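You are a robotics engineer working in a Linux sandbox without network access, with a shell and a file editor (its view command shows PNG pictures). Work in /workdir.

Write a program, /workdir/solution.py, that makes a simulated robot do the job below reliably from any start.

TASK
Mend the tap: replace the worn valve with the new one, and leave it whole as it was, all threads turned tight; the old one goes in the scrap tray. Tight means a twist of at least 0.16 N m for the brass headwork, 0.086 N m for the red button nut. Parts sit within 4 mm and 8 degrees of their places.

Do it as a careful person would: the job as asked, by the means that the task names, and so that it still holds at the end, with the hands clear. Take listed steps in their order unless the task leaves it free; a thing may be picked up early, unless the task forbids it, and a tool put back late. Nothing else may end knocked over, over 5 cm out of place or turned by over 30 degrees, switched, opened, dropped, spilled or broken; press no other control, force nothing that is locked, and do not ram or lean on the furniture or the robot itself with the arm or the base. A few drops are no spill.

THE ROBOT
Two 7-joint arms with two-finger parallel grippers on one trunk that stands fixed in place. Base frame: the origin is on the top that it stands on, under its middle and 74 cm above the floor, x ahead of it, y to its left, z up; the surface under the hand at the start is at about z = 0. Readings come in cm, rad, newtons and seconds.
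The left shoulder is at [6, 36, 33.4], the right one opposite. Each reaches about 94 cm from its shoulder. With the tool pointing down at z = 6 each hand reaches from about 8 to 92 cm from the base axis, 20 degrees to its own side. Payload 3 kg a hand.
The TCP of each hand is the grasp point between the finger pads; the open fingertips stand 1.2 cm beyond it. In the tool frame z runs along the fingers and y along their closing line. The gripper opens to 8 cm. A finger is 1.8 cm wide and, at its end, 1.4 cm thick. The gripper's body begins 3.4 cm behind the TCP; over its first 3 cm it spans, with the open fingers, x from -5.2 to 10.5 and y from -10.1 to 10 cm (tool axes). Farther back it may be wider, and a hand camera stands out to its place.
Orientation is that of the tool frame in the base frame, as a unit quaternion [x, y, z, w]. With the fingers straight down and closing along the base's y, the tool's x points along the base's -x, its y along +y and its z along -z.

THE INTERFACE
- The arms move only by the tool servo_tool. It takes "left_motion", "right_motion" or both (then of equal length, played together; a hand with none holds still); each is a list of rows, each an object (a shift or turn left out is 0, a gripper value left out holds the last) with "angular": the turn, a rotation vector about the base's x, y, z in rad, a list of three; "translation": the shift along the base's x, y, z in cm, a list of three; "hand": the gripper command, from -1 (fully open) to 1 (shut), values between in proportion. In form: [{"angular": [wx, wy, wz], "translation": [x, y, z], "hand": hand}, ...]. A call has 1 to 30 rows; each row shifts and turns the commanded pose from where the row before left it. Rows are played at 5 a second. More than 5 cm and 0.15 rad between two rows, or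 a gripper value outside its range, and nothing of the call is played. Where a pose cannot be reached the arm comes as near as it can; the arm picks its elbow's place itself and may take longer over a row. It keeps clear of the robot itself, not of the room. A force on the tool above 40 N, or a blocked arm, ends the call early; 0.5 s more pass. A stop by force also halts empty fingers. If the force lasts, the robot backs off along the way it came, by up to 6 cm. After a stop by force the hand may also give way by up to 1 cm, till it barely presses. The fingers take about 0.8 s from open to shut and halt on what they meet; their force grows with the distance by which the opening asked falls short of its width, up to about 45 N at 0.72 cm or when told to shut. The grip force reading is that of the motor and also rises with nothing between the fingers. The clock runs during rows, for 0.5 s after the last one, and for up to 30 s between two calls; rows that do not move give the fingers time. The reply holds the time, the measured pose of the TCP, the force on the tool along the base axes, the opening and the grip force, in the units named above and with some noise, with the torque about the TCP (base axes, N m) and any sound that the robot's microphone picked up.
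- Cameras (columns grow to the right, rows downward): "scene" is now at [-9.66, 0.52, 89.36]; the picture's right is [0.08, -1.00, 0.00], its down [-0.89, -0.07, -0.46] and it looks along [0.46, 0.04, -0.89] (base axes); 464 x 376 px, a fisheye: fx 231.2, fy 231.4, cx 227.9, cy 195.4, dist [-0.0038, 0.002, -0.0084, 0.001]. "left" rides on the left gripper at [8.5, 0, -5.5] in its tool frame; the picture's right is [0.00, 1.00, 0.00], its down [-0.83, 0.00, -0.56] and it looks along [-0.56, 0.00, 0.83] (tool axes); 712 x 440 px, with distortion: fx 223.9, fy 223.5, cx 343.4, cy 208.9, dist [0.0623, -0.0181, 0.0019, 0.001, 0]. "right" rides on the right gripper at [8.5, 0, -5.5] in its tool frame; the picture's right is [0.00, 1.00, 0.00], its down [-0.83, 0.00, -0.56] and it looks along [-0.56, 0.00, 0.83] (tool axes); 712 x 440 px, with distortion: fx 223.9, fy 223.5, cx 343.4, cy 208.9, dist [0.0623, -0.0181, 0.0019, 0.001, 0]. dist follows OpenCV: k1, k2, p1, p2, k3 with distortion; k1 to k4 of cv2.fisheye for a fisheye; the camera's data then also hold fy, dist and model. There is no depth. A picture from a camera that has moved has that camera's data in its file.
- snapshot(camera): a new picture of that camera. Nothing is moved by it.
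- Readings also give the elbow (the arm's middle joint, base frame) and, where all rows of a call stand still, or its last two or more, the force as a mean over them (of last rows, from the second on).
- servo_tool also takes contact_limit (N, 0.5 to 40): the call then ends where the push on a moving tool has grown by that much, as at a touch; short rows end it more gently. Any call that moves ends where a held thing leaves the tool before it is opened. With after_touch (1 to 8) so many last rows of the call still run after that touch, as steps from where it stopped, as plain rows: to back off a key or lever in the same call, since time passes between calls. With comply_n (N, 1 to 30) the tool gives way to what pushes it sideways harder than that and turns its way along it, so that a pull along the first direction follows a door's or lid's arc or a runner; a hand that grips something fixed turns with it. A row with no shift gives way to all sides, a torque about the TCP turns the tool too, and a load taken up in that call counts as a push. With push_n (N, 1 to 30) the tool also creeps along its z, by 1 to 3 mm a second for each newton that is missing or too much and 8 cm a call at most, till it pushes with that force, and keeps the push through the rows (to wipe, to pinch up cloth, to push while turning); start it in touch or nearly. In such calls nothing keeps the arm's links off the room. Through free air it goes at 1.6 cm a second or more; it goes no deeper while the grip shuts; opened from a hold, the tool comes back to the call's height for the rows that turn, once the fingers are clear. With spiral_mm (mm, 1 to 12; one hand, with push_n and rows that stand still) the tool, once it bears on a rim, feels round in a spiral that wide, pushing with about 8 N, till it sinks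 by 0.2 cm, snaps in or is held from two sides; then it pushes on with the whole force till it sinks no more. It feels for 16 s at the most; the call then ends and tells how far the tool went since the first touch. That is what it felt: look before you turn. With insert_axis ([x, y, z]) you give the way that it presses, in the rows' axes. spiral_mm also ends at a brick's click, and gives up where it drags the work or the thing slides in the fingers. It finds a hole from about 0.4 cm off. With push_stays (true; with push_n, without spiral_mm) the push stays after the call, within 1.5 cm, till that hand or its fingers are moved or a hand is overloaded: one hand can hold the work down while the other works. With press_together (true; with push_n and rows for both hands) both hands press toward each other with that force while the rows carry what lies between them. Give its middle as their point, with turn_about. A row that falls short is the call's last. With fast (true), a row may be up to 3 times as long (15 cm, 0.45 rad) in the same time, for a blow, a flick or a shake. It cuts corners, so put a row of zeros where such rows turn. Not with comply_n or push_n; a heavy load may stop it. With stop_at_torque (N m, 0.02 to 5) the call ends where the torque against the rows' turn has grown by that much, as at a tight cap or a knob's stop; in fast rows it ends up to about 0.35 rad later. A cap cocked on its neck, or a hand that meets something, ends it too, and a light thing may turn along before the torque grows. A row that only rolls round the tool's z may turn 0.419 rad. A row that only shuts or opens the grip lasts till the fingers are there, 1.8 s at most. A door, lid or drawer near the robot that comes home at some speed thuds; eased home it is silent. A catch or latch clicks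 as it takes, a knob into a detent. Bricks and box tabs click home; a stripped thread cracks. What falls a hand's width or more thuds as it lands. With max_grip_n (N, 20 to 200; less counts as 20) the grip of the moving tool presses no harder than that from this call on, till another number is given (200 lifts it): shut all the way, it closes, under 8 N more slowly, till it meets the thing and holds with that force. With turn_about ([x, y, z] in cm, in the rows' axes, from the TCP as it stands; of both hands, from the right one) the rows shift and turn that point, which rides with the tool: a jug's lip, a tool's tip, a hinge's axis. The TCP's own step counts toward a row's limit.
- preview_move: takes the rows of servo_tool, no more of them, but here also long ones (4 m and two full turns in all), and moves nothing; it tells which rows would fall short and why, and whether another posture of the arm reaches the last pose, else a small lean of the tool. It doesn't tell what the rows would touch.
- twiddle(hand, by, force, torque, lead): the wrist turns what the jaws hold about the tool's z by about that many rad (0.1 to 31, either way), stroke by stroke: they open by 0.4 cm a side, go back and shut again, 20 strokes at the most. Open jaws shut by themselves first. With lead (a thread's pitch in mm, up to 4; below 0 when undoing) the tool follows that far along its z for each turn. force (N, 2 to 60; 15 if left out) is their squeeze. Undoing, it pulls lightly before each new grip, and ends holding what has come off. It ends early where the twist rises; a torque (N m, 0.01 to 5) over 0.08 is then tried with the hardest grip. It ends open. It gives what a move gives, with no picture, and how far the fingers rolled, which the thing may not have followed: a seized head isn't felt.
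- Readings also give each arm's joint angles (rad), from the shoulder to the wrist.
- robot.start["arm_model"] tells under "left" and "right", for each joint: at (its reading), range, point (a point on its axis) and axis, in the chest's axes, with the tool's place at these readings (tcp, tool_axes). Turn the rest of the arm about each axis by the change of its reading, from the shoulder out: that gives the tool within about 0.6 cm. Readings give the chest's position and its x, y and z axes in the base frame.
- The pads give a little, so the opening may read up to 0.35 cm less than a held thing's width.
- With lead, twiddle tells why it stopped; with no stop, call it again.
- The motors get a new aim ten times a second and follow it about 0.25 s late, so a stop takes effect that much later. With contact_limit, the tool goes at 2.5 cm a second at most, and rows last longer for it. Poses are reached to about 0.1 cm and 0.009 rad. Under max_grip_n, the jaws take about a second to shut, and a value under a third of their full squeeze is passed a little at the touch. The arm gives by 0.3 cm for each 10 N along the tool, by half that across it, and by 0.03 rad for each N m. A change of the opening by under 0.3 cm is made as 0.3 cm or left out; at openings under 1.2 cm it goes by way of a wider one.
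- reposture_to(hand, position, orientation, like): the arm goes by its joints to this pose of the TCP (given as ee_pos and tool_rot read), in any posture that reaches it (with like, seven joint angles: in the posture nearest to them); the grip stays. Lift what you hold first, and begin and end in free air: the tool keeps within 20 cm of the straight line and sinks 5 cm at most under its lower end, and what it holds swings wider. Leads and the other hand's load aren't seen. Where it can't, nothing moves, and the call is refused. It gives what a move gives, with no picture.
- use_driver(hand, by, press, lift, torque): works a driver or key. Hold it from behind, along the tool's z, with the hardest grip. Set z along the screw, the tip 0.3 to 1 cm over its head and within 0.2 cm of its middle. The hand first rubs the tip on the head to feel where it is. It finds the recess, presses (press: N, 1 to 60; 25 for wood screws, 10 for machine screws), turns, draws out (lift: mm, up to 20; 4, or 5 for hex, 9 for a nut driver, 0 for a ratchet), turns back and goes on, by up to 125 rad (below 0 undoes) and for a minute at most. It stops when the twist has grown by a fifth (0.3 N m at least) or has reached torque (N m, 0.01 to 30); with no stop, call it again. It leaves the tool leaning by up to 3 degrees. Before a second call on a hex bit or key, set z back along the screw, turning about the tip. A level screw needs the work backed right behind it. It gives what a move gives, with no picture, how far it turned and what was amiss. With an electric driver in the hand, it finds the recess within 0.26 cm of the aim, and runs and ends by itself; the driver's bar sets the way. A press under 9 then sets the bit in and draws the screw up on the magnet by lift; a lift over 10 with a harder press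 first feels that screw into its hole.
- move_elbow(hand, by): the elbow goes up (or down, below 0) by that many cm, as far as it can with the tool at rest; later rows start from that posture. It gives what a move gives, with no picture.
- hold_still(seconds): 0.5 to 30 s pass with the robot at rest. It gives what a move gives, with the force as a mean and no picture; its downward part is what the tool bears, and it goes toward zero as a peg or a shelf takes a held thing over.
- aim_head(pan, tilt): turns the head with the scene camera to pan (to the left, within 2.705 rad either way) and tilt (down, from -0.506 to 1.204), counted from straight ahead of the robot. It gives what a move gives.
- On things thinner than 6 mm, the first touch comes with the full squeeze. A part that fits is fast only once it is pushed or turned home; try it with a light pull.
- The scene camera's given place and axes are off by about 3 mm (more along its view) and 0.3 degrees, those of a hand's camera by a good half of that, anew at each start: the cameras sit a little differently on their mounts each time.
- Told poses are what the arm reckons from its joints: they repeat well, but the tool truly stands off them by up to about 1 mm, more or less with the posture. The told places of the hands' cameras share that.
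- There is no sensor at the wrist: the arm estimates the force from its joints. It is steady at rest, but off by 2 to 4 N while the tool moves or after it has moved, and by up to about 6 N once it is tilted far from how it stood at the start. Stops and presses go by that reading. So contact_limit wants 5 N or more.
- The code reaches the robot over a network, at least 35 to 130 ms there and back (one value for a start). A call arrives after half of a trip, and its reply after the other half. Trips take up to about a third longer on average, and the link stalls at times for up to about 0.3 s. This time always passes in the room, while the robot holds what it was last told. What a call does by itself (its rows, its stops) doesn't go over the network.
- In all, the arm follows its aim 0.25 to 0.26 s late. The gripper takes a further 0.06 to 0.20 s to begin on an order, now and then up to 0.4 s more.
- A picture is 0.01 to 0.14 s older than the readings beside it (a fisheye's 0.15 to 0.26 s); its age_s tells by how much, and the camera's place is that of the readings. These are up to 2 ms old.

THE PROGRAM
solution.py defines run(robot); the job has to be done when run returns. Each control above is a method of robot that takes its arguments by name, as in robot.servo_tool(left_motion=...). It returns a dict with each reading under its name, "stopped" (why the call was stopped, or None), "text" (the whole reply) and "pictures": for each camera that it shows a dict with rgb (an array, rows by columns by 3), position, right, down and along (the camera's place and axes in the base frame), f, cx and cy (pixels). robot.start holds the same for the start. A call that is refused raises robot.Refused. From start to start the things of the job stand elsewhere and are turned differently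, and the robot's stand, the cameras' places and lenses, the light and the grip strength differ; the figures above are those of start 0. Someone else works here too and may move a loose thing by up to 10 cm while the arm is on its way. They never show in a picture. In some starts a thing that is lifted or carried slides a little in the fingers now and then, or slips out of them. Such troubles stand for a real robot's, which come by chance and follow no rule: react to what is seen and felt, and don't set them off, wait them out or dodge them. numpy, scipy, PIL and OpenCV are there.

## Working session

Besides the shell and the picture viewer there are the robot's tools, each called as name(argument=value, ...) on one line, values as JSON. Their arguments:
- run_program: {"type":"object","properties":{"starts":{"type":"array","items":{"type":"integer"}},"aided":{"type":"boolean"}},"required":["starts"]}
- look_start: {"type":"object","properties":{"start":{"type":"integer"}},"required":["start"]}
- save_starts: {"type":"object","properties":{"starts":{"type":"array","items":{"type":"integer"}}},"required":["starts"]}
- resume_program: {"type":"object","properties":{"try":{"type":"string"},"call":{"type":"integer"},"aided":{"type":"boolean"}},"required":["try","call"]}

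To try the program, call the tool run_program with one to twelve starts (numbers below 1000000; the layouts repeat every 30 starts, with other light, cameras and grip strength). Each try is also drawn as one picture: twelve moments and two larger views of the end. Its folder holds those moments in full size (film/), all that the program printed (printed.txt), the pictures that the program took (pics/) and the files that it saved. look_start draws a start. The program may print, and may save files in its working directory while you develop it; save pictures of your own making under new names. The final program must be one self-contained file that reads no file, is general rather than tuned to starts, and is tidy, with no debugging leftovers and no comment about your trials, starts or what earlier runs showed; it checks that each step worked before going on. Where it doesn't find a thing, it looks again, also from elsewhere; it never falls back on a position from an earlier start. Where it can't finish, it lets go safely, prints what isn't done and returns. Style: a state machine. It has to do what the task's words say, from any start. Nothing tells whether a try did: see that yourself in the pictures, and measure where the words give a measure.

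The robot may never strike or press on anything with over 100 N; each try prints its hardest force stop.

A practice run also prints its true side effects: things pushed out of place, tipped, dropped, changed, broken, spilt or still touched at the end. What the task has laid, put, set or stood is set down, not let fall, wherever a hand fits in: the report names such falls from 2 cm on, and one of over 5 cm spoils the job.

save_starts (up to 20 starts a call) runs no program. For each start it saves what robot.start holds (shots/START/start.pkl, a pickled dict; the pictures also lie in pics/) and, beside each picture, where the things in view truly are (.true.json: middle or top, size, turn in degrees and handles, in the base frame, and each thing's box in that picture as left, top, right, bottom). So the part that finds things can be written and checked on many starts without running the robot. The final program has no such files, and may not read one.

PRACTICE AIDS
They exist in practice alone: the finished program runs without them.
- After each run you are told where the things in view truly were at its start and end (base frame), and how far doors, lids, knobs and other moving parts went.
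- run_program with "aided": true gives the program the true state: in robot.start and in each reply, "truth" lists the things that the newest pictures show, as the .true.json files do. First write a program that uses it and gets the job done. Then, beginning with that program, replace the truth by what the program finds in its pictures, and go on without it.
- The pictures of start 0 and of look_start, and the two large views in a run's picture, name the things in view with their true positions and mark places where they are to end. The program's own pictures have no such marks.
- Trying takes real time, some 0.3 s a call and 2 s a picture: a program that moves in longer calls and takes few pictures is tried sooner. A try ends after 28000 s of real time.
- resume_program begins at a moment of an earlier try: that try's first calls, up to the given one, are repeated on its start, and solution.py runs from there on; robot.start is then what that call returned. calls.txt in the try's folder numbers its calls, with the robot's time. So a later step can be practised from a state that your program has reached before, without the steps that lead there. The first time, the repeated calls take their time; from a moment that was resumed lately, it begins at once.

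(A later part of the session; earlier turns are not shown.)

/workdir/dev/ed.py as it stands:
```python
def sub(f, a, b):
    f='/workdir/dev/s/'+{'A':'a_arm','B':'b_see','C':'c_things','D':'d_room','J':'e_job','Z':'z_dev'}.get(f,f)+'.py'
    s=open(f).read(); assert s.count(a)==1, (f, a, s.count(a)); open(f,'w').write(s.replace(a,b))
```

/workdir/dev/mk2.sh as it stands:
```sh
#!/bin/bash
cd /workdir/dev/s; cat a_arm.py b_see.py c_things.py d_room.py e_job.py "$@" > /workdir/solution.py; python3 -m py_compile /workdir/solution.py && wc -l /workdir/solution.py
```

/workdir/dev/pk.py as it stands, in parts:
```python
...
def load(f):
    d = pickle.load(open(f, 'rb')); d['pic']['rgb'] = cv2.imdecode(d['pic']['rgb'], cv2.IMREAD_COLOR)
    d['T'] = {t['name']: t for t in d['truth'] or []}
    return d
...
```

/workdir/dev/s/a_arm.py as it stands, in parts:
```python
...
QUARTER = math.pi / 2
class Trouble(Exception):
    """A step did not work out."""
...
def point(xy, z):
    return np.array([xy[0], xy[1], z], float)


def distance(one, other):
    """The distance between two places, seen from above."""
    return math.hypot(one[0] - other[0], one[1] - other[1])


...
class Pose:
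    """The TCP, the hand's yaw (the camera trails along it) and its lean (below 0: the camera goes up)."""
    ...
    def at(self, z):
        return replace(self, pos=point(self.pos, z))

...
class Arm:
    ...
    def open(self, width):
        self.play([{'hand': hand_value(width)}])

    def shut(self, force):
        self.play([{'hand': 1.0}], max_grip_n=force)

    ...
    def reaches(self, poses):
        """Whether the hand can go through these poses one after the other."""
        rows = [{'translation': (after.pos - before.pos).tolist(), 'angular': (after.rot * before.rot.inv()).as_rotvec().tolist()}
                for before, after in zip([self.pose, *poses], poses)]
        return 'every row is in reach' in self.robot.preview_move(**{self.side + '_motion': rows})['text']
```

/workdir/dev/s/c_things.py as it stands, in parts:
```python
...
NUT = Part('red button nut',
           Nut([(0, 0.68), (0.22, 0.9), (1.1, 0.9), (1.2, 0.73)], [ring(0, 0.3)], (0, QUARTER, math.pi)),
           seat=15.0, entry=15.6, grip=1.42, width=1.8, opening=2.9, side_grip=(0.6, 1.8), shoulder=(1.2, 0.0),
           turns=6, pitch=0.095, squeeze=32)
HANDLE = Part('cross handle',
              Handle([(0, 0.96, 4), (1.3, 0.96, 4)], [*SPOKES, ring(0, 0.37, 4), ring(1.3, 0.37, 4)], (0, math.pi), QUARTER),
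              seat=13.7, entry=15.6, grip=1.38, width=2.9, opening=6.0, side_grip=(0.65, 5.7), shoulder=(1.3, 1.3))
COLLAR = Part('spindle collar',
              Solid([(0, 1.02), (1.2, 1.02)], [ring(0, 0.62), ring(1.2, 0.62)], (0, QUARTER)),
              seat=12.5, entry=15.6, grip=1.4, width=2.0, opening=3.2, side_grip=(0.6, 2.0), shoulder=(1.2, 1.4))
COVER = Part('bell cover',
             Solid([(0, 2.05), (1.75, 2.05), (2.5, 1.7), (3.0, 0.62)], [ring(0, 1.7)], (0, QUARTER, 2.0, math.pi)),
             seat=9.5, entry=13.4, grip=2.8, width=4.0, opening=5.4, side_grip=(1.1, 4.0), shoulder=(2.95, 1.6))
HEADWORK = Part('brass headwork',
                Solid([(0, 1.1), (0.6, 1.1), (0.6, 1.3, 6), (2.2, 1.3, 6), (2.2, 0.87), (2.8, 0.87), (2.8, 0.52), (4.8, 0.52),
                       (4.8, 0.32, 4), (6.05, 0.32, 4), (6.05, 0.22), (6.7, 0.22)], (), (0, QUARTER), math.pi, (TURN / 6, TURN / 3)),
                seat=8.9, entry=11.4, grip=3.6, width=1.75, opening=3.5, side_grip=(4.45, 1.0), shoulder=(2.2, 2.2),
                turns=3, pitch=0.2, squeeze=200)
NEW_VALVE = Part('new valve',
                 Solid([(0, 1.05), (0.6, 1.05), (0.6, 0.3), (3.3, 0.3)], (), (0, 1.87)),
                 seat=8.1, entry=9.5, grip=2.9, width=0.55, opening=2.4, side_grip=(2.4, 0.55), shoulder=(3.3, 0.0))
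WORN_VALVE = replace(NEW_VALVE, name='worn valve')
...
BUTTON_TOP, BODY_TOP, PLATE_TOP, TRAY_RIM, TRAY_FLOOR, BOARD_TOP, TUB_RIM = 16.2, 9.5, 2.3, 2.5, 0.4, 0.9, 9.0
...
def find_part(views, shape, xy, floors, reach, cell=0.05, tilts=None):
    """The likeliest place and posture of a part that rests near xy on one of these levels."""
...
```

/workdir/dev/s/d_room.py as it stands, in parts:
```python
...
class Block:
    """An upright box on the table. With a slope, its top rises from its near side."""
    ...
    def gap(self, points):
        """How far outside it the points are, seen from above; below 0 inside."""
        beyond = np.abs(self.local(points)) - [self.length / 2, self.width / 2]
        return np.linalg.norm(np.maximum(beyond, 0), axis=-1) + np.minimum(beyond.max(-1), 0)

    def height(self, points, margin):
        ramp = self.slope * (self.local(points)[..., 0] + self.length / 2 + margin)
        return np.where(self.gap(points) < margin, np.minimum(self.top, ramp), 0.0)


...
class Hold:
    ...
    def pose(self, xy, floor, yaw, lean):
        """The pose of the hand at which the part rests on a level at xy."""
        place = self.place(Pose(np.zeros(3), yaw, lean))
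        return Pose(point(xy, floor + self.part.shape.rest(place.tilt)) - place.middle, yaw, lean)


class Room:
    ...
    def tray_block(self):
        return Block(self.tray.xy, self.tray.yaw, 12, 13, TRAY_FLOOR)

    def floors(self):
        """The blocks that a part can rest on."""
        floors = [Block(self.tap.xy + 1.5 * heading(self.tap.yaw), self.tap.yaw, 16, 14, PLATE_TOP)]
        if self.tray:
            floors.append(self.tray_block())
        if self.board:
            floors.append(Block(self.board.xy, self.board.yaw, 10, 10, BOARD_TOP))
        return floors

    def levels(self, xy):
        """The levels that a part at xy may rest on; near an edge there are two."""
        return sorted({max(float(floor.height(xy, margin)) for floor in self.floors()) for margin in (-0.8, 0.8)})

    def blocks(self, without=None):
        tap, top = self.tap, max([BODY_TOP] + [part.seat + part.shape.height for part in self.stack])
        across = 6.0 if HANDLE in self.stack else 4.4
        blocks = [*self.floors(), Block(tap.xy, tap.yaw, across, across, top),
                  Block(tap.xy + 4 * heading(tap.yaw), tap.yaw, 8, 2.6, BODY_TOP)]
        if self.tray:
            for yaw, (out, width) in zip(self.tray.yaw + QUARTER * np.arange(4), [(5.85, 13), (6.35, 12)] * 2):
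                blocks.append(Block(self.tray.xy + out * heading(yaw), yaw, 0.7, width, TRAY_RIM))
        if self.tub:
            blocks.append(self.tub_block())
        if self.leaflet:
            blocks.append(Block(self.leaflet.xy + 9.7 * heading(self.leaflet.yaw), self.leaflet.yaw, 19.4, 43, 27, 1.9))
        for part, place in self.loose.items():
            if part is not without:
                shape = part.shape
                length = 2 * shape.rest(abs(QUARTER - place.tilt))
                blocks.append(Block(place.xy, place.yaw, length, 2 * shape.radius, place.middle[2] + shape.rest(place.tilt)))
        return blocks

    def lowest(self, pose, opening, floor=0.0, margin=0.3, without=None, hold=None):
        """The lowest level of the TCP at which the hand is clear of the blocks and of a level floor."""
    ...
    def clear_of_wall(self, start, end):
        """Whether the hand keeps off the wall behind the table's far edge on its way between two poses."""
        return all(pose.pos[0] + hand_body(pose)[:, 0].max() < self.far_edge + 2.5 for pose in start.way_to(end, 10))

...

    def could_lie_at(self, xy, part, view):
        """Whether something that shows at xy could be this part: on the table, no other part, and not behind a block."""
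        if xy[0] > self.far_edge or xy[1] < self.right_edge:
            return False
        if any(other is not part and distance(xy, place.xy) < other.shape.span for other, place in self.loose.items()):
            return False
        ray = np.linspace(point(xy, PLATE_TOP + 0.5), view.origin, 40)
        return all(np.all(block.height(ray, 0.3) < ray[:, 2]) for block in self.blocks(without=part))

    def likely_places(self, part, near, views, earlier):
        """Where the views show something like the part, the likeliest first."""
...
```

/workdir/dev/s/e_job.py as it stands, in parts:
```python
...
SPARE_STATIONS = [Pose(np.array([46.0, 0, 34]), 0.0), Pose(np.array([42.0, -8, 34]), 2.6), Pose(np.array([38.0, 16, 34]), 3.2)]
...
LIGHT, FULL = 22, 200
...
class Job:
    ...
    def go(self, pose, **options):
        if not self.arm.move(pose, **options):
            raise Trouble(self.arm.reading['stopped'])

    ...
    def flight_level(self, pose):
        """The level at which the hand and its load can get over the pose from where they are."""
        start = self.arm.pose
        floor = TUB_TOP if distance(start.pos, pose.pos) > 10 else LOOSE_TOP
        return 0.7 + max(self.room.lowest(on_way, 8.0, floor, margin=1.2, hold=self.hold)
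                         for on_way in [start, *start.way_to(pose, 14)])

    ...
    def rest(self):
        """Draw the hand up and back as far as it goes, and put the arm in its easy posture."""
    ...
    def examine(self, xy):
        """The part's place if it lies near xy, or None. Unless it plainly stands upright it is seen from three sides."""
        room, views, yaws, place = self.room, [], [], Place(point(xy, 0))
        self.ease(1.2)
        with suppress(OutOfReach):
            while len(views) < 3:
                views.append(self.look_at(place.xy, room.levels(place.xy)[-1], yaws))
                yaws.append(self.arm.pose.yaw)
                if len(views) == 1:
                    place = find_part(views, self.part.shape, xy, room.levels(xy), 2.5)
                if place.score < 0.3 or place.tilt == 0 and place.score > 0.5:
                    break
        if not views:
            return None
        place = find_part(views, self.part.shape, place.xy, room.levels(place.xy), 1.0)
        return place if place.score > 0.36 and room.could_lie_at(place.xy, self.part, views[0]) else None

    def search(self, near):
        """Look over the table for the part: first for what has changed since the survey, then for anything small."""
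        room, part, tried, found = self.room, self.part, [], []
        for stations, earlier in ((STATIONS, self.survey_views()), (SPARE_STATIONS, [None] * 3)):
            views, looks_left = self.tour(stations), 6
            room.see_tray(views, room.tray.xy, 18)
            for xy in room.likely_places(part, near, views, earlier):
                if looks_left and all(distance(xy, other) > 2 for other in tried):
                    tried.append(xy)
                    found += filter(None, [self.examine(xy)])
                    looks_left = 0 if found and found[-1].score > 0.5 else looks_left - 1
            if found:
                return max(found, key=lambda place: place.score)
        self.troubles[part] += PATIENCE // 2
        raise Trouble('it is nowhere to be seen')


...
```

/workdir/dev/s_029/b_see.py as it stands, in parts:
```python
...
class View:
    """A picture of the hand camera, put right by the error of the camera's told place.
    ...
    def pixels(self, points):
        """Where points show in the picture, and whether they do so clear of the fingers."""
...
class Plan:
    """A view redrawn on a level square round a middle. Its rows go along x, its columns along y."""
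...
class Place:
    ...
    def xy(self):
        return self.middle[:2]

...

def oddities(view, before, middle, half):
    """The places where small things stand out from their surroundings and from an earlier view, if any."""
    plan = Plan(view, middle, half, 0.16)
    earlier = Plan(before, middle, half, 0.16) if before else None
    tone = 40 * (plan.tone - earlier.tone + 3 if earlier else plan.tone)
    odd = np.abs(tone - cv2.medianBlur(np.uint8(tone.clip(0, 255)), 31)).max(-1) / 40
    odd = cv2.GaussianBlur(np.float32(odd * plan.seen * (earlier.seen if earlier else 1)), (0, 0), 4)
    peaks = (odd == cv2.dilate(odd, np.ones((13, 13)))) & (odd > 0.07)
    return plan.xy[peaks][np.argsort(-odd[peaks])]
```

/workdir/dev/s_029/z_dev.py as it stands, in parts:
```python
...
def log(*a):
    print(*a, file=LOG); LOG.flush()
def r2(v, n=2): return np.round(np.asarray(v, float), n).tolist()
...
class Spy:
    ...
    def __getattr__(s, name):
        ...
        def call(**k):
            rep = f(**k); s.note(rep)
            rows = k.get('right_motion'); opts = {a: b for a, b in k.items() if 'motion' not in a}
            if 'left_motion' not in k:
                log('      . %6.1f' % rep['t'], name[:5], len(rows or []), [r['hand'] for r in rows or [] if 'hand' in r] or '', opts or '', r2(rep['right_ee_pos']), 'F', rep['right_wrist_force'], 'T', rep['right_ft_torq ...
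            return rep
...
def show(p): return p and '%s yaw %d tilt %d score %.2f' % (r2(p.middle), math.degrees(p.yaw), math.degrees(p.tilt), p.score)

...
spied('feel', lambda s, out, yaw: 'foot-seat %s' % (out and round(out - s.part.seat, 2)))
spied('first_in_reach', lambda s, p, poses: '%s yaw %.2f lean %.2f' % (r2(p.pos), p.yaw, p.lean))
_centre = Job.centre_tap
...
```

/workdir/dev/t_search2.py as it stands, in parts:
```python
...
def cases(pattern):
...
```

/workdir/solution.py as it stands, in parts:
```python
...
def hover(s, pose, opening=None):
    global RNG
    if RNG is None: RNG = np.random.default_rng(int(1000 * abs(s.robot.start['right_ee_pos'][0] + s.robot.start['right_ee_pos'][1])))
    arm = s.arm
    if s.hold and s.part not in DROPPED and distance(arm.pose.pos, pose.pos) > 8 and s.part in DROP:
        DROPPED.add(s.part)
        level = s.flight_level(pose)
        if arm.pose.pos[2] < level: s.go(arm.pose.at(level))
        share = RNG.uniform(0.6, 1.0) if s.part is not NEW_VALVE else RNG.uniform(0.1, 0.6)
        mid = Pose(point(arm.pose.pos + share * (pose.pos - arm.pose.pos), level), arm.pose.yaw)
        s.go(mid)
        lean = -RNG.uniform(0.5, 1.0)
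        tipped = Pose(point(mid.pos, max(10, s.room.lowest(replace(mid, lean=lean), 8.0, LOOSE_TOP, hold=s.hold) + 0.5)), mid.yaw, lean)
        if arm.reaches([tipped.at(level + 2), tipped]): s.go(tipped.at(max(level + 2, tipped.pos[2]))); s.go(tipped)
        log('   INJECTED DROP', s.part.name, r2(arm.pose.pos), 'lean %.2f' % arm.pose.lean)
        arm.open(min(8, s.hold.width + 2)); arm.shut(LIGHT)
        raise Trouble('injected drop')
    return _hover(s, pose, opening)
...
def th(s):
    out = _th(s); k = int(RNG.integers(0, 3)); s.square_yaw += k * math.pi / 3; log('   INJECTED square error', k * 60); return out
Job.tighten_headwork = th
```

View /tmp/m.png

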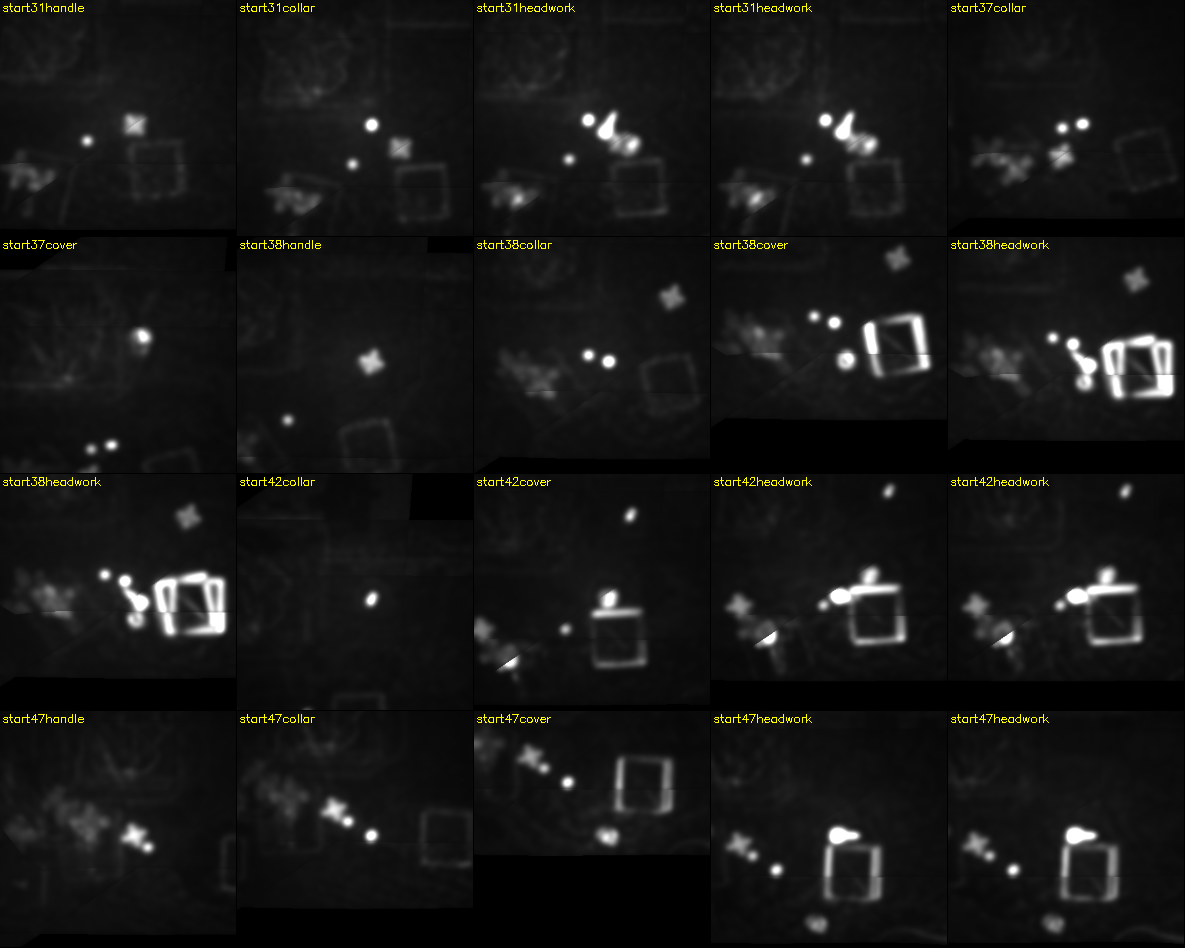

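```bash
cd /workdir; python3 - <<'E'
exec(open('/workdir/dev/ed.py').read())
f='/workdir/dev/s/b_see.py'; s=open(f).read(); s=s[:s.index('def oddities')]+'''def oddities(views, earlier, middle):
    """The places where small things stand out in all the views, from their surroundings and from earlier views
    if there are any. Those that stand out most and lie near the middle come first."""
    logs, count = 0.0, 0
    for view, before in zip(views, earlier or [None] * len(views)):
        plan = Plan(view, middle, 45, 0.16)
        tone, seen = plan.tone, plan.seen
        if before:
            old = Plan(before, middle, 45, 0.16)
            tone, seen = tone - old.tone + 3, seen & old.seen
        odd = np.abs(tone - cv2.medianBlur(np.uint8(np.clip(40 * tone, 0, 255)), 31) / 40).max(-1)
        logs, count = logs + seen * np.log(cv2.GaussianBlur(odd * seen, (0, 0), 4) + 0.02), count + seen
    odd = np.float32((count > 0) * np.exp(logs / np.maximum(count, 1) - np.linalg.norm(plan.xy - middle[:2], axis=-1) / 40))
    peaks = (odd == cv2.dilate(odd, np.ones((17, 17)))) & (odd > 0.06)
    return plan.xy[peaks][np.argsort(-odd[peaks])]
'''; open(f,'w').write(s)
f='/workdir/dev/s/d_room.py'; s=open(f).read(); s=s[:s.index('    def could_lie_at')]+'''    def could_lie_at(self, xy, part, views):
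        """Whether something that shows at xy could be this part: it is on the table, is neither the tray's rim
        nor another part, and is not hidden behind a block in all the views."""
        if xy[0] > self.far_edge or xy[1] < self.right_edge or -0.9 < self.tray_block().gap(xy) < 0.5:
            return False
        if any(self.loose_block(other).gap(xy) < 0.4 for other in self.loose if other is not part):
            return False
        rays = [np.linspace(point(xy, PLATE_TOP + 0.5), view.origin, 40) for view in views]
        return any(all(np.all(block.height(ray, 0.3) < ray[:, 2]) for block in self.blocks(without=part)) for ray in rays)
'''; open(f,'w').write(s)
sub('D','''        for part, place in self.loose.items():
            if part is not without:
                shape = part.shape
                length = 2 * shape.rest(abs(QUARTER - place.tilt))
                blocks.append(Block(place.xy, place.yaw, length, 2 * shape.radius, place.middle[2] + shape.rest(place.tilt)))
        return blocks
''','''        return blocks + [self.loose_block(part) for part in self.loose if part is not without]
''')
sub('D','''    def floors(self):''','''    def loose_block(self, part):
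        place, shape = self.loose[part], part.shape
        length = 2 * shape.rest(abs(QUARTER - place.tilt))
        return Block(place.xy, place.yaw, length, 2 * shape.radius, place.middle[2] + shape.rest(place.tilt))

    def floors(self):''')
sub('J','''            for xy in room.likely_places(part, near, views, earlier):
                if looks_left and all(distance(xy, other) > 2 for other in tried):''','''            for xy in oddities(views, earlier, point(near, 0.6)):
                if looks_left and all(distance(xy, other) > 2 for other in tried) and room.could_lie_at(xy, part, views):''')
sub('J','(SPARE_STATIONS, [None] * 3)','(SPARE_STATIONS, None)')
sub('J','room.could_lie_at(place.xy, self.part, views[0])','room.could_lie_at(place.xy, self.part, views)')
sub('J','xy, room.levels(xy), 2.5)','xy, room.levels(xy), 3.0)')
E
cat > /tmp/t5.py <<'E'
exec(open('/workdir/dev/t_search2.py').read())
out=[]
for c,room,part,views,earlier,true in cases('030*'):
    near=true+np.random.default_rng(1).normal(0,5,2); r=[]
    for old in (earlier,None):
        P=[p for p in oddities(views,old,point(near,0.6))[:40] if room.could_lie_at(p,part,views)]
        r.append([n for n,p in enumerate(P) if distance(p,true)<3][:1])
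    out.append('%s %s %s'%(c['run'][9:],c['key'],r))
print(' | '.join(out))
# lying headwork in the near views of run 030
for f in sorted(glob.glob(R+'030*/*find_headwork.pk')):
    d=pickle.load(open(f,'rb')); t=[x for x in d['truth'] if x['name']=='brass headwork']
    if not t or d['pic']['position'][2]>22: continue
    t=t[0]; d=load(f); v=View(d['pic'],d['error']); u,w,ok=v.pixels(np.array(t['centre']))
    if not ok or distance(v.origin,t['centre'])>7: continue
    print(f[14:34], show(find_part([v],HEADWORK.shape,np.array(t['centre'][:2])+[1.2,-1.3],[0.0],3.0)), '| true',t['centre'],t['tilt'])
E
time OMP_NUM_THREADS=2 python3 /tmp/t5.py
```

```text
31 handle [[0], [1]] | 31 collar [[0], [0]] | 31 headwork [[], []] | 31 headwork [[], []] | 37 collar [[0], [0]] | 37 cover [[], [4]] | 38 handle [[0], [0]] | 38 collar [[0], [0]] | 38 cover [[0], [0]] | 38 headwork [[0], [0]] | 38 headwork [[0], [0]] | 42 collar [[0], [0]] | 42 cover [[0], [0]] | 42 headwork [[0], [0]] | 42 headwork [[0], [0]] | 47 handle [[0], [0]] | 47 collar [[0], [0]] | 47 cover [[0], [0]] | 47 headwork [[0], [0]] | 47 headwork [[0], [0]]
030_start31/024_find [40.06, -7.78, 1.3] yaw 337 tilt 90 score 0.41 | true [40.1, -8.0, 1.3] 90
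030_start31/028_find [40.09, -7.97, 1.3] yaw 333 tilt 90 score 0.51 | true [40.1, -8.0, 1.3] 90
030_start31/031_find [40.04, -7.97, 1.3] yaw 333 tilt 90 score 0.43 | true [40.1, -8.0, 1.3] 90
030_start31/032_find [40.02, -7.95, 1.3] yaw 335 tilt 90 score 0.34 | true [40.1, -8.0, 1.3] 90
030_start31/034_find [40.05, -8.13, 1.3] yaw 334 tilt 90 score 0.45 | true [40.1, -8.0, 1.3] 90
030_start31/044_find [40.06, -7.84, 1.3] yaw 333 tilt 90 score 0.38 | true [40.1, -8.0, 1.3] 90
030_start31/045_find [40.04, -7.96, 1.3] yaw 334 tilt 90 score 0.45 | true [40.1, -8.0, 1.3] 90
030_start31/050_find [40.09, -7.93, 1.3] yaw 333 tilt 90 score 0.51 | true [40.1, -8.0, 1.3] 90
030_start31/054_find [40.06, -7.91, 1.3] yaw 332 tilt 90 score 0.39 | true [40.1, -8.0, 1.3] 90
030_start31/058_find [39.96, -7.99, 1.3] yaw 334 tilt 90 score 0.43 | true [40.1, -8.0, 1.3] 90
030_start38/046_find [29.67, -1.57, 1.3] yaw 50 tilt 90 score 0.40 | true [29.6, -1.5, 1.3] 90
030_start38/059_find [29.68, -1.53, 1.3] yaw 48 tilt 90 score 0.42 | true [29.6, -1.5, 1.3] 90
030_start38/070_find [33.64, 0.29, 3.35] yaw 286 tilt 0 score 0.29 | true [29.6, -1.5, 1.3] 90
030_start38/073_find [29.72, -1.64, 1.3] yaw 52 tilt 90 score 0.49 | true [29.6, -1.5, 1.3] 90
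030_start38/081_find [29.66, -1.58, 1.3] yaw 50 tilt 90 score 0.41 | true [29.6, -1.5, 1.3] 90
030_start38/083_find [29.67, -1.48, 1.3] yaw 49 tilt 90 score 0.53 | true [29.6, -1.5, 1.3] 90
030_start42/027_find [29.93, -7.66, 1.3] yaw 255 tilt 90 score 0.32 | true [30.0, -7.5, 2.5] 62
030_start42/029_find [29.75, -7.82, 1.3] yaw 247 tilt 90 score 0.28 | true [30.0, -7.5, 2.5] 62
030_start42/030_find [28.79, -9.73, 1.3] yaw 178 tilt 90 score 0.37 | true [30.0, -7.5, 2.5] 62
030_start42/043_find [29.92, -7.66, 1.3] yaw 255 tilt 90 score 0.31 | true [30.0, -7.5, 2.5] 62
030_start42/050_find [30.09, -7.92, 1.3] yaw 258 tilt 90 score 0.31 | true [30.0, -7.5, 2.5] 62
030_start42/052_find [30.11, -7.38, 1.3] yaw 250 tilt 90 score 0.37 | true [30.0, -7.5, 2.5] 62
030_start42/059_find [29.85, -7.48, 1.3] yaw 242 tilt 90 score 0.26 | true [30.0, -7.5, 2.5] 62
030_start42/062_find [30.03, -7.68, 1.3] yaw 256 tilt 90 score 0.30 | true [30.0, -7.5, 2.5] 62
030_start47/042_find [36.12, -21.58, 1.3] yaw 266 tilt 90 score 0.43 | true [36.1, -21.6, 1.3] 90
030_start47/047_find [36.06, -21.66, 1.3] yaw 268 tilt 90 score 0.49 | true [36.1, -21.6, 1.3] 90
030_start47/050_find [36.07, -21.56, 1.3] yaw 268 tilt 90 score 0.56 | true [36.1, -21.6, 1.3] 90
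030_start47/059_find [36.15, -21.59, 1.3] yaw 268 tilt 90 score 0.54 | true [36.1, -21.6, 1.3] 90
030_start47/060_find [36.13, -21.63, 1.3] yaw 268 tilt 90 score 0.54 | true [36.1, -21.6, 1.3] 90
030_start47/069_find [36.11, -21.61, 1.3] yaw 268 tilt 90 score 0.47 | true [36.1, -21.6, 1.3] 90
030_start47/074_find [36.13, -21.62, 1.3] yaw 267 tilt 90 score 0.53 | true [36.1, -21.6, 1.3] 90
030_start47/075_find [36.12, -21.66, 1.3] yaw 270 tilt 90 score 0.50 | true [36.1, -21.6, 1.3] 90
030_start47/084_find [36.14, -21.59, 1.3] yaw 268 tilt 90 score 0.55 | true [36.1, -21.6, 1.3] 90
real	0m28.217s
user	0m28.125s
sys	0m1.120s
```

```bash
cd /workdir; python3 - <<'E'
exec(open('/workdir/dev/ed.py').read())
sub('D','''        if any(self.loose_block(other).gap(xy) < 0.4 for other in self.loose if other is not part):
            return False
''','''        others = [self.loose_block(other) for other in self.loose if other is not part]
        if any(distance(xy, block.xy) < max(block.length, block.width) / 2 + 0.3 for block in others):
            return False
''')
E
cat > dev/s/x2.py <<'E'

# ---- experiment: drops ----
_hover = Job.hover
RNG = DROP = None
def rng(s):
    global RNG, DROP
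    if RNG is None:
        RNG = np.random.default_rng(int(1000 * abs(s.robot.start['right_ee_pos'][0] + s.robot.start['right_ee_pos'][1])))
        DROP = [[HANDLE, COVER, WORN_VALVE], [HEADWORK, COLLAR, NEW_VALVE], [HANDLE, HEADWORK, NUT], [COVER, NEW_VALVE, HEADWORK]][int(RNG.integers(0, 4))][:]
    return RNG
def hover(s, pose, opening=None):
    arm, r = s.arm, rng(s)
    if s.hold and s.part in DROP and distance(arm.pose.pos, pose.pos) > 8:
        DROP.remove(s.part)
        level = s.flight_level(pose)
        if arm.pose.pos[2] < level: s.go(arm.pose.at(level))
        share = r.uniform(0.6, 1.0) if s.part is not NEW_VALVE else r.uniform(0.0, 0.4)
        mid = Pose(point(arm.pose.pos + share * (pose.pos - arm.pose.pos), level), arm.pose.yaw, arm.pose.lean)
        s.go(mid)
        lean = -r.uniform(0.6, 1.0)
        tipped = Pose(point(mid.pos, max(6, s.room.lowest(replace(mid, lean=lean), 8.0, hold=s.hold) + 0.5)), mid.yaw, lean)
        if s.part is not HANDLE and arm.reaches([tipped.at(level + 2), tipped]) and s.room.clear_of_wall(mid, tipped): s.go(tipped.at(max(level + 2, tipped.pos[2]))); s.go(tipped)
        log('   INJECTED DROP', s.part.name, r2(arm.pose.pos), 'lean %.2f' % arm.pose.lean)
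        arm.open(min(8, s.hold.width + 2)); arm.shut(LIGHT)
        raise Trouble('injected drop')
    return _hover(s, pose, opening)
Job.hover = hover
_th = Job.tighten_headwork
def th(s):
    out = _th(s); k = int(rng(s).integers(0, 3)); s.square_yaw += k * math.pi / 3; log('   INJECTED square error', k * 60); return out
Job.tighten_headwork = th
E
dev/mk2.sh z_dev.py x2.py
```

```text
1486 /workdir/solution.py
```

run_program(starts=[31,34,37,38,42,53], aided=true)

```text
start 31: the program ran to its end; ended at 552 s after 688 calls; force stops 0; side effects: none; picture: runs/031_start31/film.png
truly, at the start (base frame, cm): pillar tap middle [20.0, 13.1, 4.8], turned -103.0 degrees; bell cover middle [21.5, 12.8, 11.0], turned -103.0 degrees; cross handle middle [21.5, 12.8, 14.4], turned -103.0 degrees; scrap top [24.5, -15.2, 0.4], turned -86.0 degrees; tap leaflet middle [42.0, 52.0, 13.3], turned -90.0 degrees; orange t-shirt middle [54.3, 13.9, 3.6], its own corners (two of the hem, then the upper outer ends) [[46.4, 13.5, 0.5], [53.6, 14.3, 0.5], [59.2, 4.1, 0.5], [48.8, 21.6, 0.5]], the middle of its top edge [62.7, 11.6, 0.9], 21% lying open; white washing tub middle [54.0, 13.0, 4.5], turned -90.0 degrees; spares board middle [22.0, 37.0, 0.5], turned -90.0 degrees
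truly, at the end (base frame, cm): pillar tap middle [20.0, 13.1, 4.8], turned -103.0 degrees; bell cover middle [46.7, -13.3, 1.5], turned -102.0 degrees; black spindle collar middle [62.1, -30.9, 1.0], turned -18.0 degrees; cross handle middle [43.6, -11.0, 0.7], turned -83.0 degrees; brass headwork middle [34.1, -7.5, 1.0], turned 15.0 degrees; red button nut middle [30.7, 0.7, 0.6], turned -94.0 degrees; worn valve middle [21.5, 12.8, 9.8], turned -103.0 degrees; scrap top [24.5, -15.2, 0.4], turned -86.0 degrees; tap leaflet middle [42.0, 52.0, 13.3], turned -90.0 degrees; scrap tray middle [24.5, -15.2, 1.3], turned -86.0 degrees
spindle collar: injected drop
spindle collar: looking for it
brass headwork: injected drop
brass headwork: looking for it
brass headwork: it is nowhere to be seen
brass headwork: looking for it
brass headwork: it is nowhere to be seen
Not done: the worn valve is not in the scrap tray, the new valve is not fitted, the brass headwork is not fitted, the bell cover is not fitted, the spindle collar is not fitted, the cross handle is not fitted, the red button nut is not fitted

start 34: the program ran to its end; ended at 1211 s after 1185 calls; force stops 0; side effects: tp valve old was dropped, not set down; picture: runs/031_start34/film.png
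truly, at the start (base frame, cm): pillar tap middle [29.4, 15.2, 4.8], turned -114.0 degrees; bell cover middle [30.8, 14.6, 11.0], turned -114.0 degrees; black spindle collar middle [30.8, 14.6, 13.1], turned -114.0 degrees; cross handle middle [30.8, 14.6, 14.4], turned -114.0 degrees; red button nut middle [30.8, 14.6, 15.6], turned -114.0 degrees; scrap top [23.7, -16.5, 0.4], turned -78.0 degrees; tap leaflet middle [43.1, 52.2, 13.3], turned -87.0 degrees; orange t-shirt middle [54.3, 13.9, 3.6], its own corners (two of the hem, then the upper outer ends) [[46.4, 13.5, 0.5], [53.6, 14.3, 0.5], [59.2, 4.1, 0.5], [48.8, 21.6, 0.5]], the middle of its top edge [62.7, 11.6, 0.9], 21% lying open; white washing tub middle [54.0, 13.0, 4.5], turned -90.0 degrees
truly, at the end (base frame, cm): pillar tap middle [29.4, 15.2, 4.8], turned -114.0 degrees; bell cover middle [36.9, -11.9, 2.2], turned -77.0 degrees; black spindle collar middle [43.7, -13.3, 0.6], turned -83.0 degrees; cross handle middle [36.0, -10.3, 0.7], turned -151.0 degrees; brass headwork middle [30.8, 14.6, 12.3], turned 68.0 degrees; red button nut middle [30.7, -0.3, 0.6], turned -14.0 degrees; worn valve middle [23.0, -18.8, 2.1], turned -105.0 degrees; scrap top [23.7, -16.5, 0.4], turned -78.0 degrees; tap leaflet middle [43.1, 52.2, 13.3], turned -87.0 degrees; scrap tray middle [23.7, -16.5, 1.3], turned -78.0 degrees
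cross handle: injected drop
bell cover: injected drop
bell cover: looking for it
bell cover: it is nowhere to be seen
bell cover: looking for it
worn valve: injected drop
worn valve: it is not between the fingers
new valve: the hand cannot get there
bell cover: looking for it
bell cover: it is not between the fingers
bell cover: looking for it
bell cover: it is nowhere to be seen
Not done: the bell cover is not fitted, the spindle collar is not fitted, the cross handle is not fitted, the red button nut is not fitted

start 37: the program ran to its end; ended at 602 s after 439 calls; force stops 0; side effects: none; picture: runs/031_start37/film.png
truly, at the start (base frame, cm): pillar tap middle [21.9, 17.0, 4.8], turned -138.0 degrees; new valve middle [22.4, 36.5, 2.6], turned -86.0 degrees; bell cover middle [22.9, 15.9, 11.0], turned -138.0 degrees; cross handle middle [22.9, 15.9, 14.4], turned -138.0 degrees; scrap top [24.3, -15.3, 0.4], turned -73.0 degrees; tap leaflet middle [42.1, 54.0, 13.3], turned -90.0 degrees; orange t-shirt middle [54.3, 13.9, 3.6], its own corners (two of the hem, then the upper outer ends) [[46.4, 13.5, 0.5], [53.6, 14.3, 0.5], [59.2, 4.1, 0.5], [48.8, 21.6, 0.5]], the middle of its top edge [62.7, 11.6, 0.9], 21% lying open; white washing tub middle [54.0, 13.0, 4.5], turned -90.0 degrees
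truly, at the end (base frame, cm): 
cross handle: injected drop
cross handle: looking for it
bell cover: stopped in row 3 (right hand): the held thing left the tool; the commanded pose is now the measured one
bell cover: injected drop
worn valve: injected drop
worn valve: looking for it
worn valve: the hand cannot get there
worn valve: the hand cannot get there
worn valve: the hand cannot get there
worn valve: the hand cannot get there
worn valve: the hand cannot get there
worn valve: the hand cannot get there
worn valve: the hand cannot get there
worn valve: the hand cannot get there
worn valve: the hand cannot get there
worn valve: the hand cannot get there
Not done: the worn valve is not in the scrap tray, the new valve is not fitted, the brass headwork is not fitted, the bell cover is not fitted, the spindle collar is not fitted, the cross handle is not fitted, the red button nut is not fitted

start 38: the program ran to its end; ended at 501 s after 374 calls; force stops 0; side effects: none; picture: runs/031_start38/film.png
truly, at the start (base frame, cm): pillar tap middle [26.3, 15.8, 4.8], turned -54.0 degrees; new valve middle [27.0, 42.0, 2.6], turned -90.0 degrees; bell cover middle [27.5, 16.7, 11.0], turned -54.0 degrees; black spindle collar middle [27.5, 16.7, 13.1], turned -54.0 degrees; cross handle middle [27.5, 16.7, 14.4], turned -54.0 degrees; red button nut middle [27.5, 16.7, 15.6], turned -54.0 degrees; scrap top [28.1, -14.1, 0.4], turned -78.0 degrees; tap leaflet middle [49.3, 58.7, 13.3], turned -89.0 degrees; orange t-shirt middle [59.3, 18.9, 3.6], its own corners (two of the hem, then the upper outer ends) [[51.4, 18.5, 0.5], [58.6, 19.3, 0.5], [64.2, 9.1, 0.5], [53.8, 26.6, 0.5]], the middle of its top edge [67.7, 16.6, 0.9],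 21% lying open; white washing tub middle [59.0, 18.0, 4.5], turned -90.0 degrees
truly, at the end (base frame, cm): pillar tap middle [26.3, 15.8, 4.8], turned -54.0 degrees; new valve middle [27.0, 42.0, 2.6], turned -90.0 degrees; bell cover middle [46.0, -3.5, 1.5], turned -42.0 degrees; black spindle collar middle [40.5, -7.2, 0.6], turned -54.0 degrees; cross handle middle [35.9, -0.5, 0.7], turned -63.0 degrees; brass headwork middle [45.6, -11.2, 3.3], turned -73.0 degrees; red button nut middle [34.5, 4.8, 0.6], turned -34.0 degrees; worn valve middle [34.9, -3.8, 0.7], turned -84.0 degrees; scrap top [28.1, -14.1, 0.4], turned -78.0 degrees; scrap tray middle [28.1, -14.1, 1.3], turned -78.0 degrees; tap leaflet middle [49.3, 58.7, 13.3], turned -89.0 degrees
cross handle: injected drop
bell cover: injected drop
worn valve: injected drop
worn valve: looking for it
worn valve: the hand cannot get there
worn valve: the hand cannot get there
worn valve: the hand cannot get there
worn valve: the hand cannot get there
worn valve: the hand cannot get there
worn valve: the hand cannot get there
worn valve: the hand cannot get there
worn valve: the hand cannot get there
worn valve: the hand cannot get there
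worn valve: the hand cannot get there
Not done: the worn valve is not in the scrap tray, the new valve is not fitted, the brass headwork is not fitted, the bell cover is not fitted, the spindle collar is not fitted, the cross handle is not fitted, the red button nut is not fitted

start 42: the program ran to its end; ended at 1052 s after 1020 calls; force stops 1, the hardest at 40 N; side effects: none; picture: runs/031_start42/film.png
truly, at the start (base frame, cm): pillar tap middle [18.8, 9.5, 4.8], turned -70.0 degrees; bell cover middle [20.2, 10.0, 11.0], turned -70.0 degrees; cross handle middle [20.2, 10.0, 14.4], turned -70.0 degrees; scrap top [26.1, -14.9, 0.4], turned -88.0 degrees; tap leaflet middle [44.2, 53.4, 13.3], turned -87.0 degrees; orange t-shirt middle [54.3, 13.9, 3.6], its own corners (two of the hem, then the upper outer ends) [[46.4, 13.5, 0.5], [53.6, 14.3, 0.5], [59.2, 4.1, 0.5], [48.8, 21.6, 0.5]], the middle of its top edge [62.7, 11.6, 0.9], 21% lying open; white washing tub middle [54.0, 13.0, 4.5], turned -90.0 degrees; spares board middle [22.0, 37.0, 0.5], turned -90.0 degrees
truly, at the end (base frame, cm): pillar tap middle [18.8, 9.5, 4.8], turned -70.0 degrees; bell cover middle [20.1, 10.1, 11.0], turned -76.0 degrees; cross handle middle [26.6, 3.1, 1.9], turned -58.0 degrees; red button nut middle [30.3, 20.9, 0.6], turned 13.0 degrees; worn valve middle [27.6, -13.8, 2.1], turned -70.0 degrees; scrap top [26.1, -14.9, 0.4], turned -88.0 degrees; scrap tray middle [26.1, -14.9, 1.3], turned -88.0 degrees; tap leaflet middle [44.2, 53.4, 13.3], turned -87.0 degrees
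red button nut: the hand cannot get there
red button nut: it found no way there; nothing moved
cross handle: injected drop
cross handle: looking for it
cross handle: it is nowhere to be seen
cross handle: looking for it
bell cover: stopped in row 3 (right hand): the held thing left the tool; the commanded pose is now the measured one
brass headwork: injected drop
brass headwork: stopped in row 3 (right hand): the held thing left the tool; the commanded pose is now the measured one
cross handle: looking for it
cross handle: it is nowhere to be seen
Not done: the cross handle is not fitted, the red button nut is not fitted

start 53: the program ran to its end; ended at 1118 s after 1588 calls; force stops 2, the hardest at 40 N; side effects: none; picture: runs/031_start53/film.png
truly, at the start (base frame, cm): pillar tap middle [19.3, -6.5, 4.8], turned -71.0 degrees; bell cover middle [20.7, -6.0, 11.0], turned -71.0 degrees; black spindle collar middle [20.7, -6.0, 13.1], turned -71.0 degrees; cross handle middle [20.7, -6.0, 14.4], turned -71.0 degrees; red button nut middle [20.7, -6.0, 15.6], turned -71.0 degrees; scrap top [21.8, -27.6, 0.4], turned -86.0 degrees; orange t-shirt middle [49.3, 3.9, 3.6], its own corners (two of the hem, then the upper outer ends) [[41.4, 3.5, 0.5], [48.6, 4.3, 0.5], [54.2, -5.9, 0.5], [43.8, 11.6, 0.5]], the middle of its top edge [57.7, 1.6, 0.9], 21% lying open; white washing tub middle [49.0, 3.0, 4.5], turned -90.0 degrees; scrap tray middle [21.8, -27.6, 1.3], turned -86.0 degrees
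truly, at the end (base frame, cm): pillar tap middle [19.3, -6.5, 4.8], turned -71.0 degrees; bell cover middle [58.2, -14.1, 1.5], turned -59.0 degrees; black spindle collar middle [36.9, -23.8, 0.6], turned -102.0 degrees; cross handle middle [30.2, -20.3, 0.7], turned -12.0 degrees; brass headwork middle [20.8, -6.0, 12.3], turned 32.0 degrees; red button nut middle [26.9, 9.2, 0.6], turned 29.0 degrees; worn valve middle [24.0, -26.6, 2.1], turned 139.0 degrees; scrap top [21.8, -27.7, 0.4], turned -86.0 degrees; tap leaflet middle [38.3, 41.2, 13.3], turned -94.0 degrees; scrap tray middle [21.8, -27.7, 1.3], turned -86.0 degrees; orange t-shirt middle [49.3, 4.0, 3.6], its own corners (two of the hem, then the upper outer ends) [[41.4, 3.5, 0.5], [48.6, 4.3, 0.5], [54.2, -5.9, 0.5], [43.8, 11.7, 0.5]], the middle of its top edge [57.7, 1.7, 0.9], 21% lying open; white washing tub middle [49.0, 3.0, 4.5], turned -90.0 degrees
cross handle: injected drop
bell cover: injected drop
bell cover: looking for it
worn valve: the hand cannot get there
new valve: it is not between the fingers
new valve: looking for it
new valve: the hand cannot get there
new valve: stopped in row 4 (right hand): the held thing left the tool; the commanded pose is now the measured one
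bell cover: stopped in row 4 (right hand): the held thing left the tool; the commanded pose is now the measured one
bell cover: looking for it
bell cover: the hand cannot get there
bell cover: the hand cannot get there
bell cover: the hand cannot get there
bell cover: the hand cannot get there
bell cover: the hand cannot get there
bell cover: the hand cannot get there
bell cover: the hand cannot get there
bell cover: the hand cannot get there
bell cover: the hand cannot get there
Not done: the bell cover is not fitted, the spindle collar is not fitted, the cross handle is not fitted, the red button nut is not fitted
```

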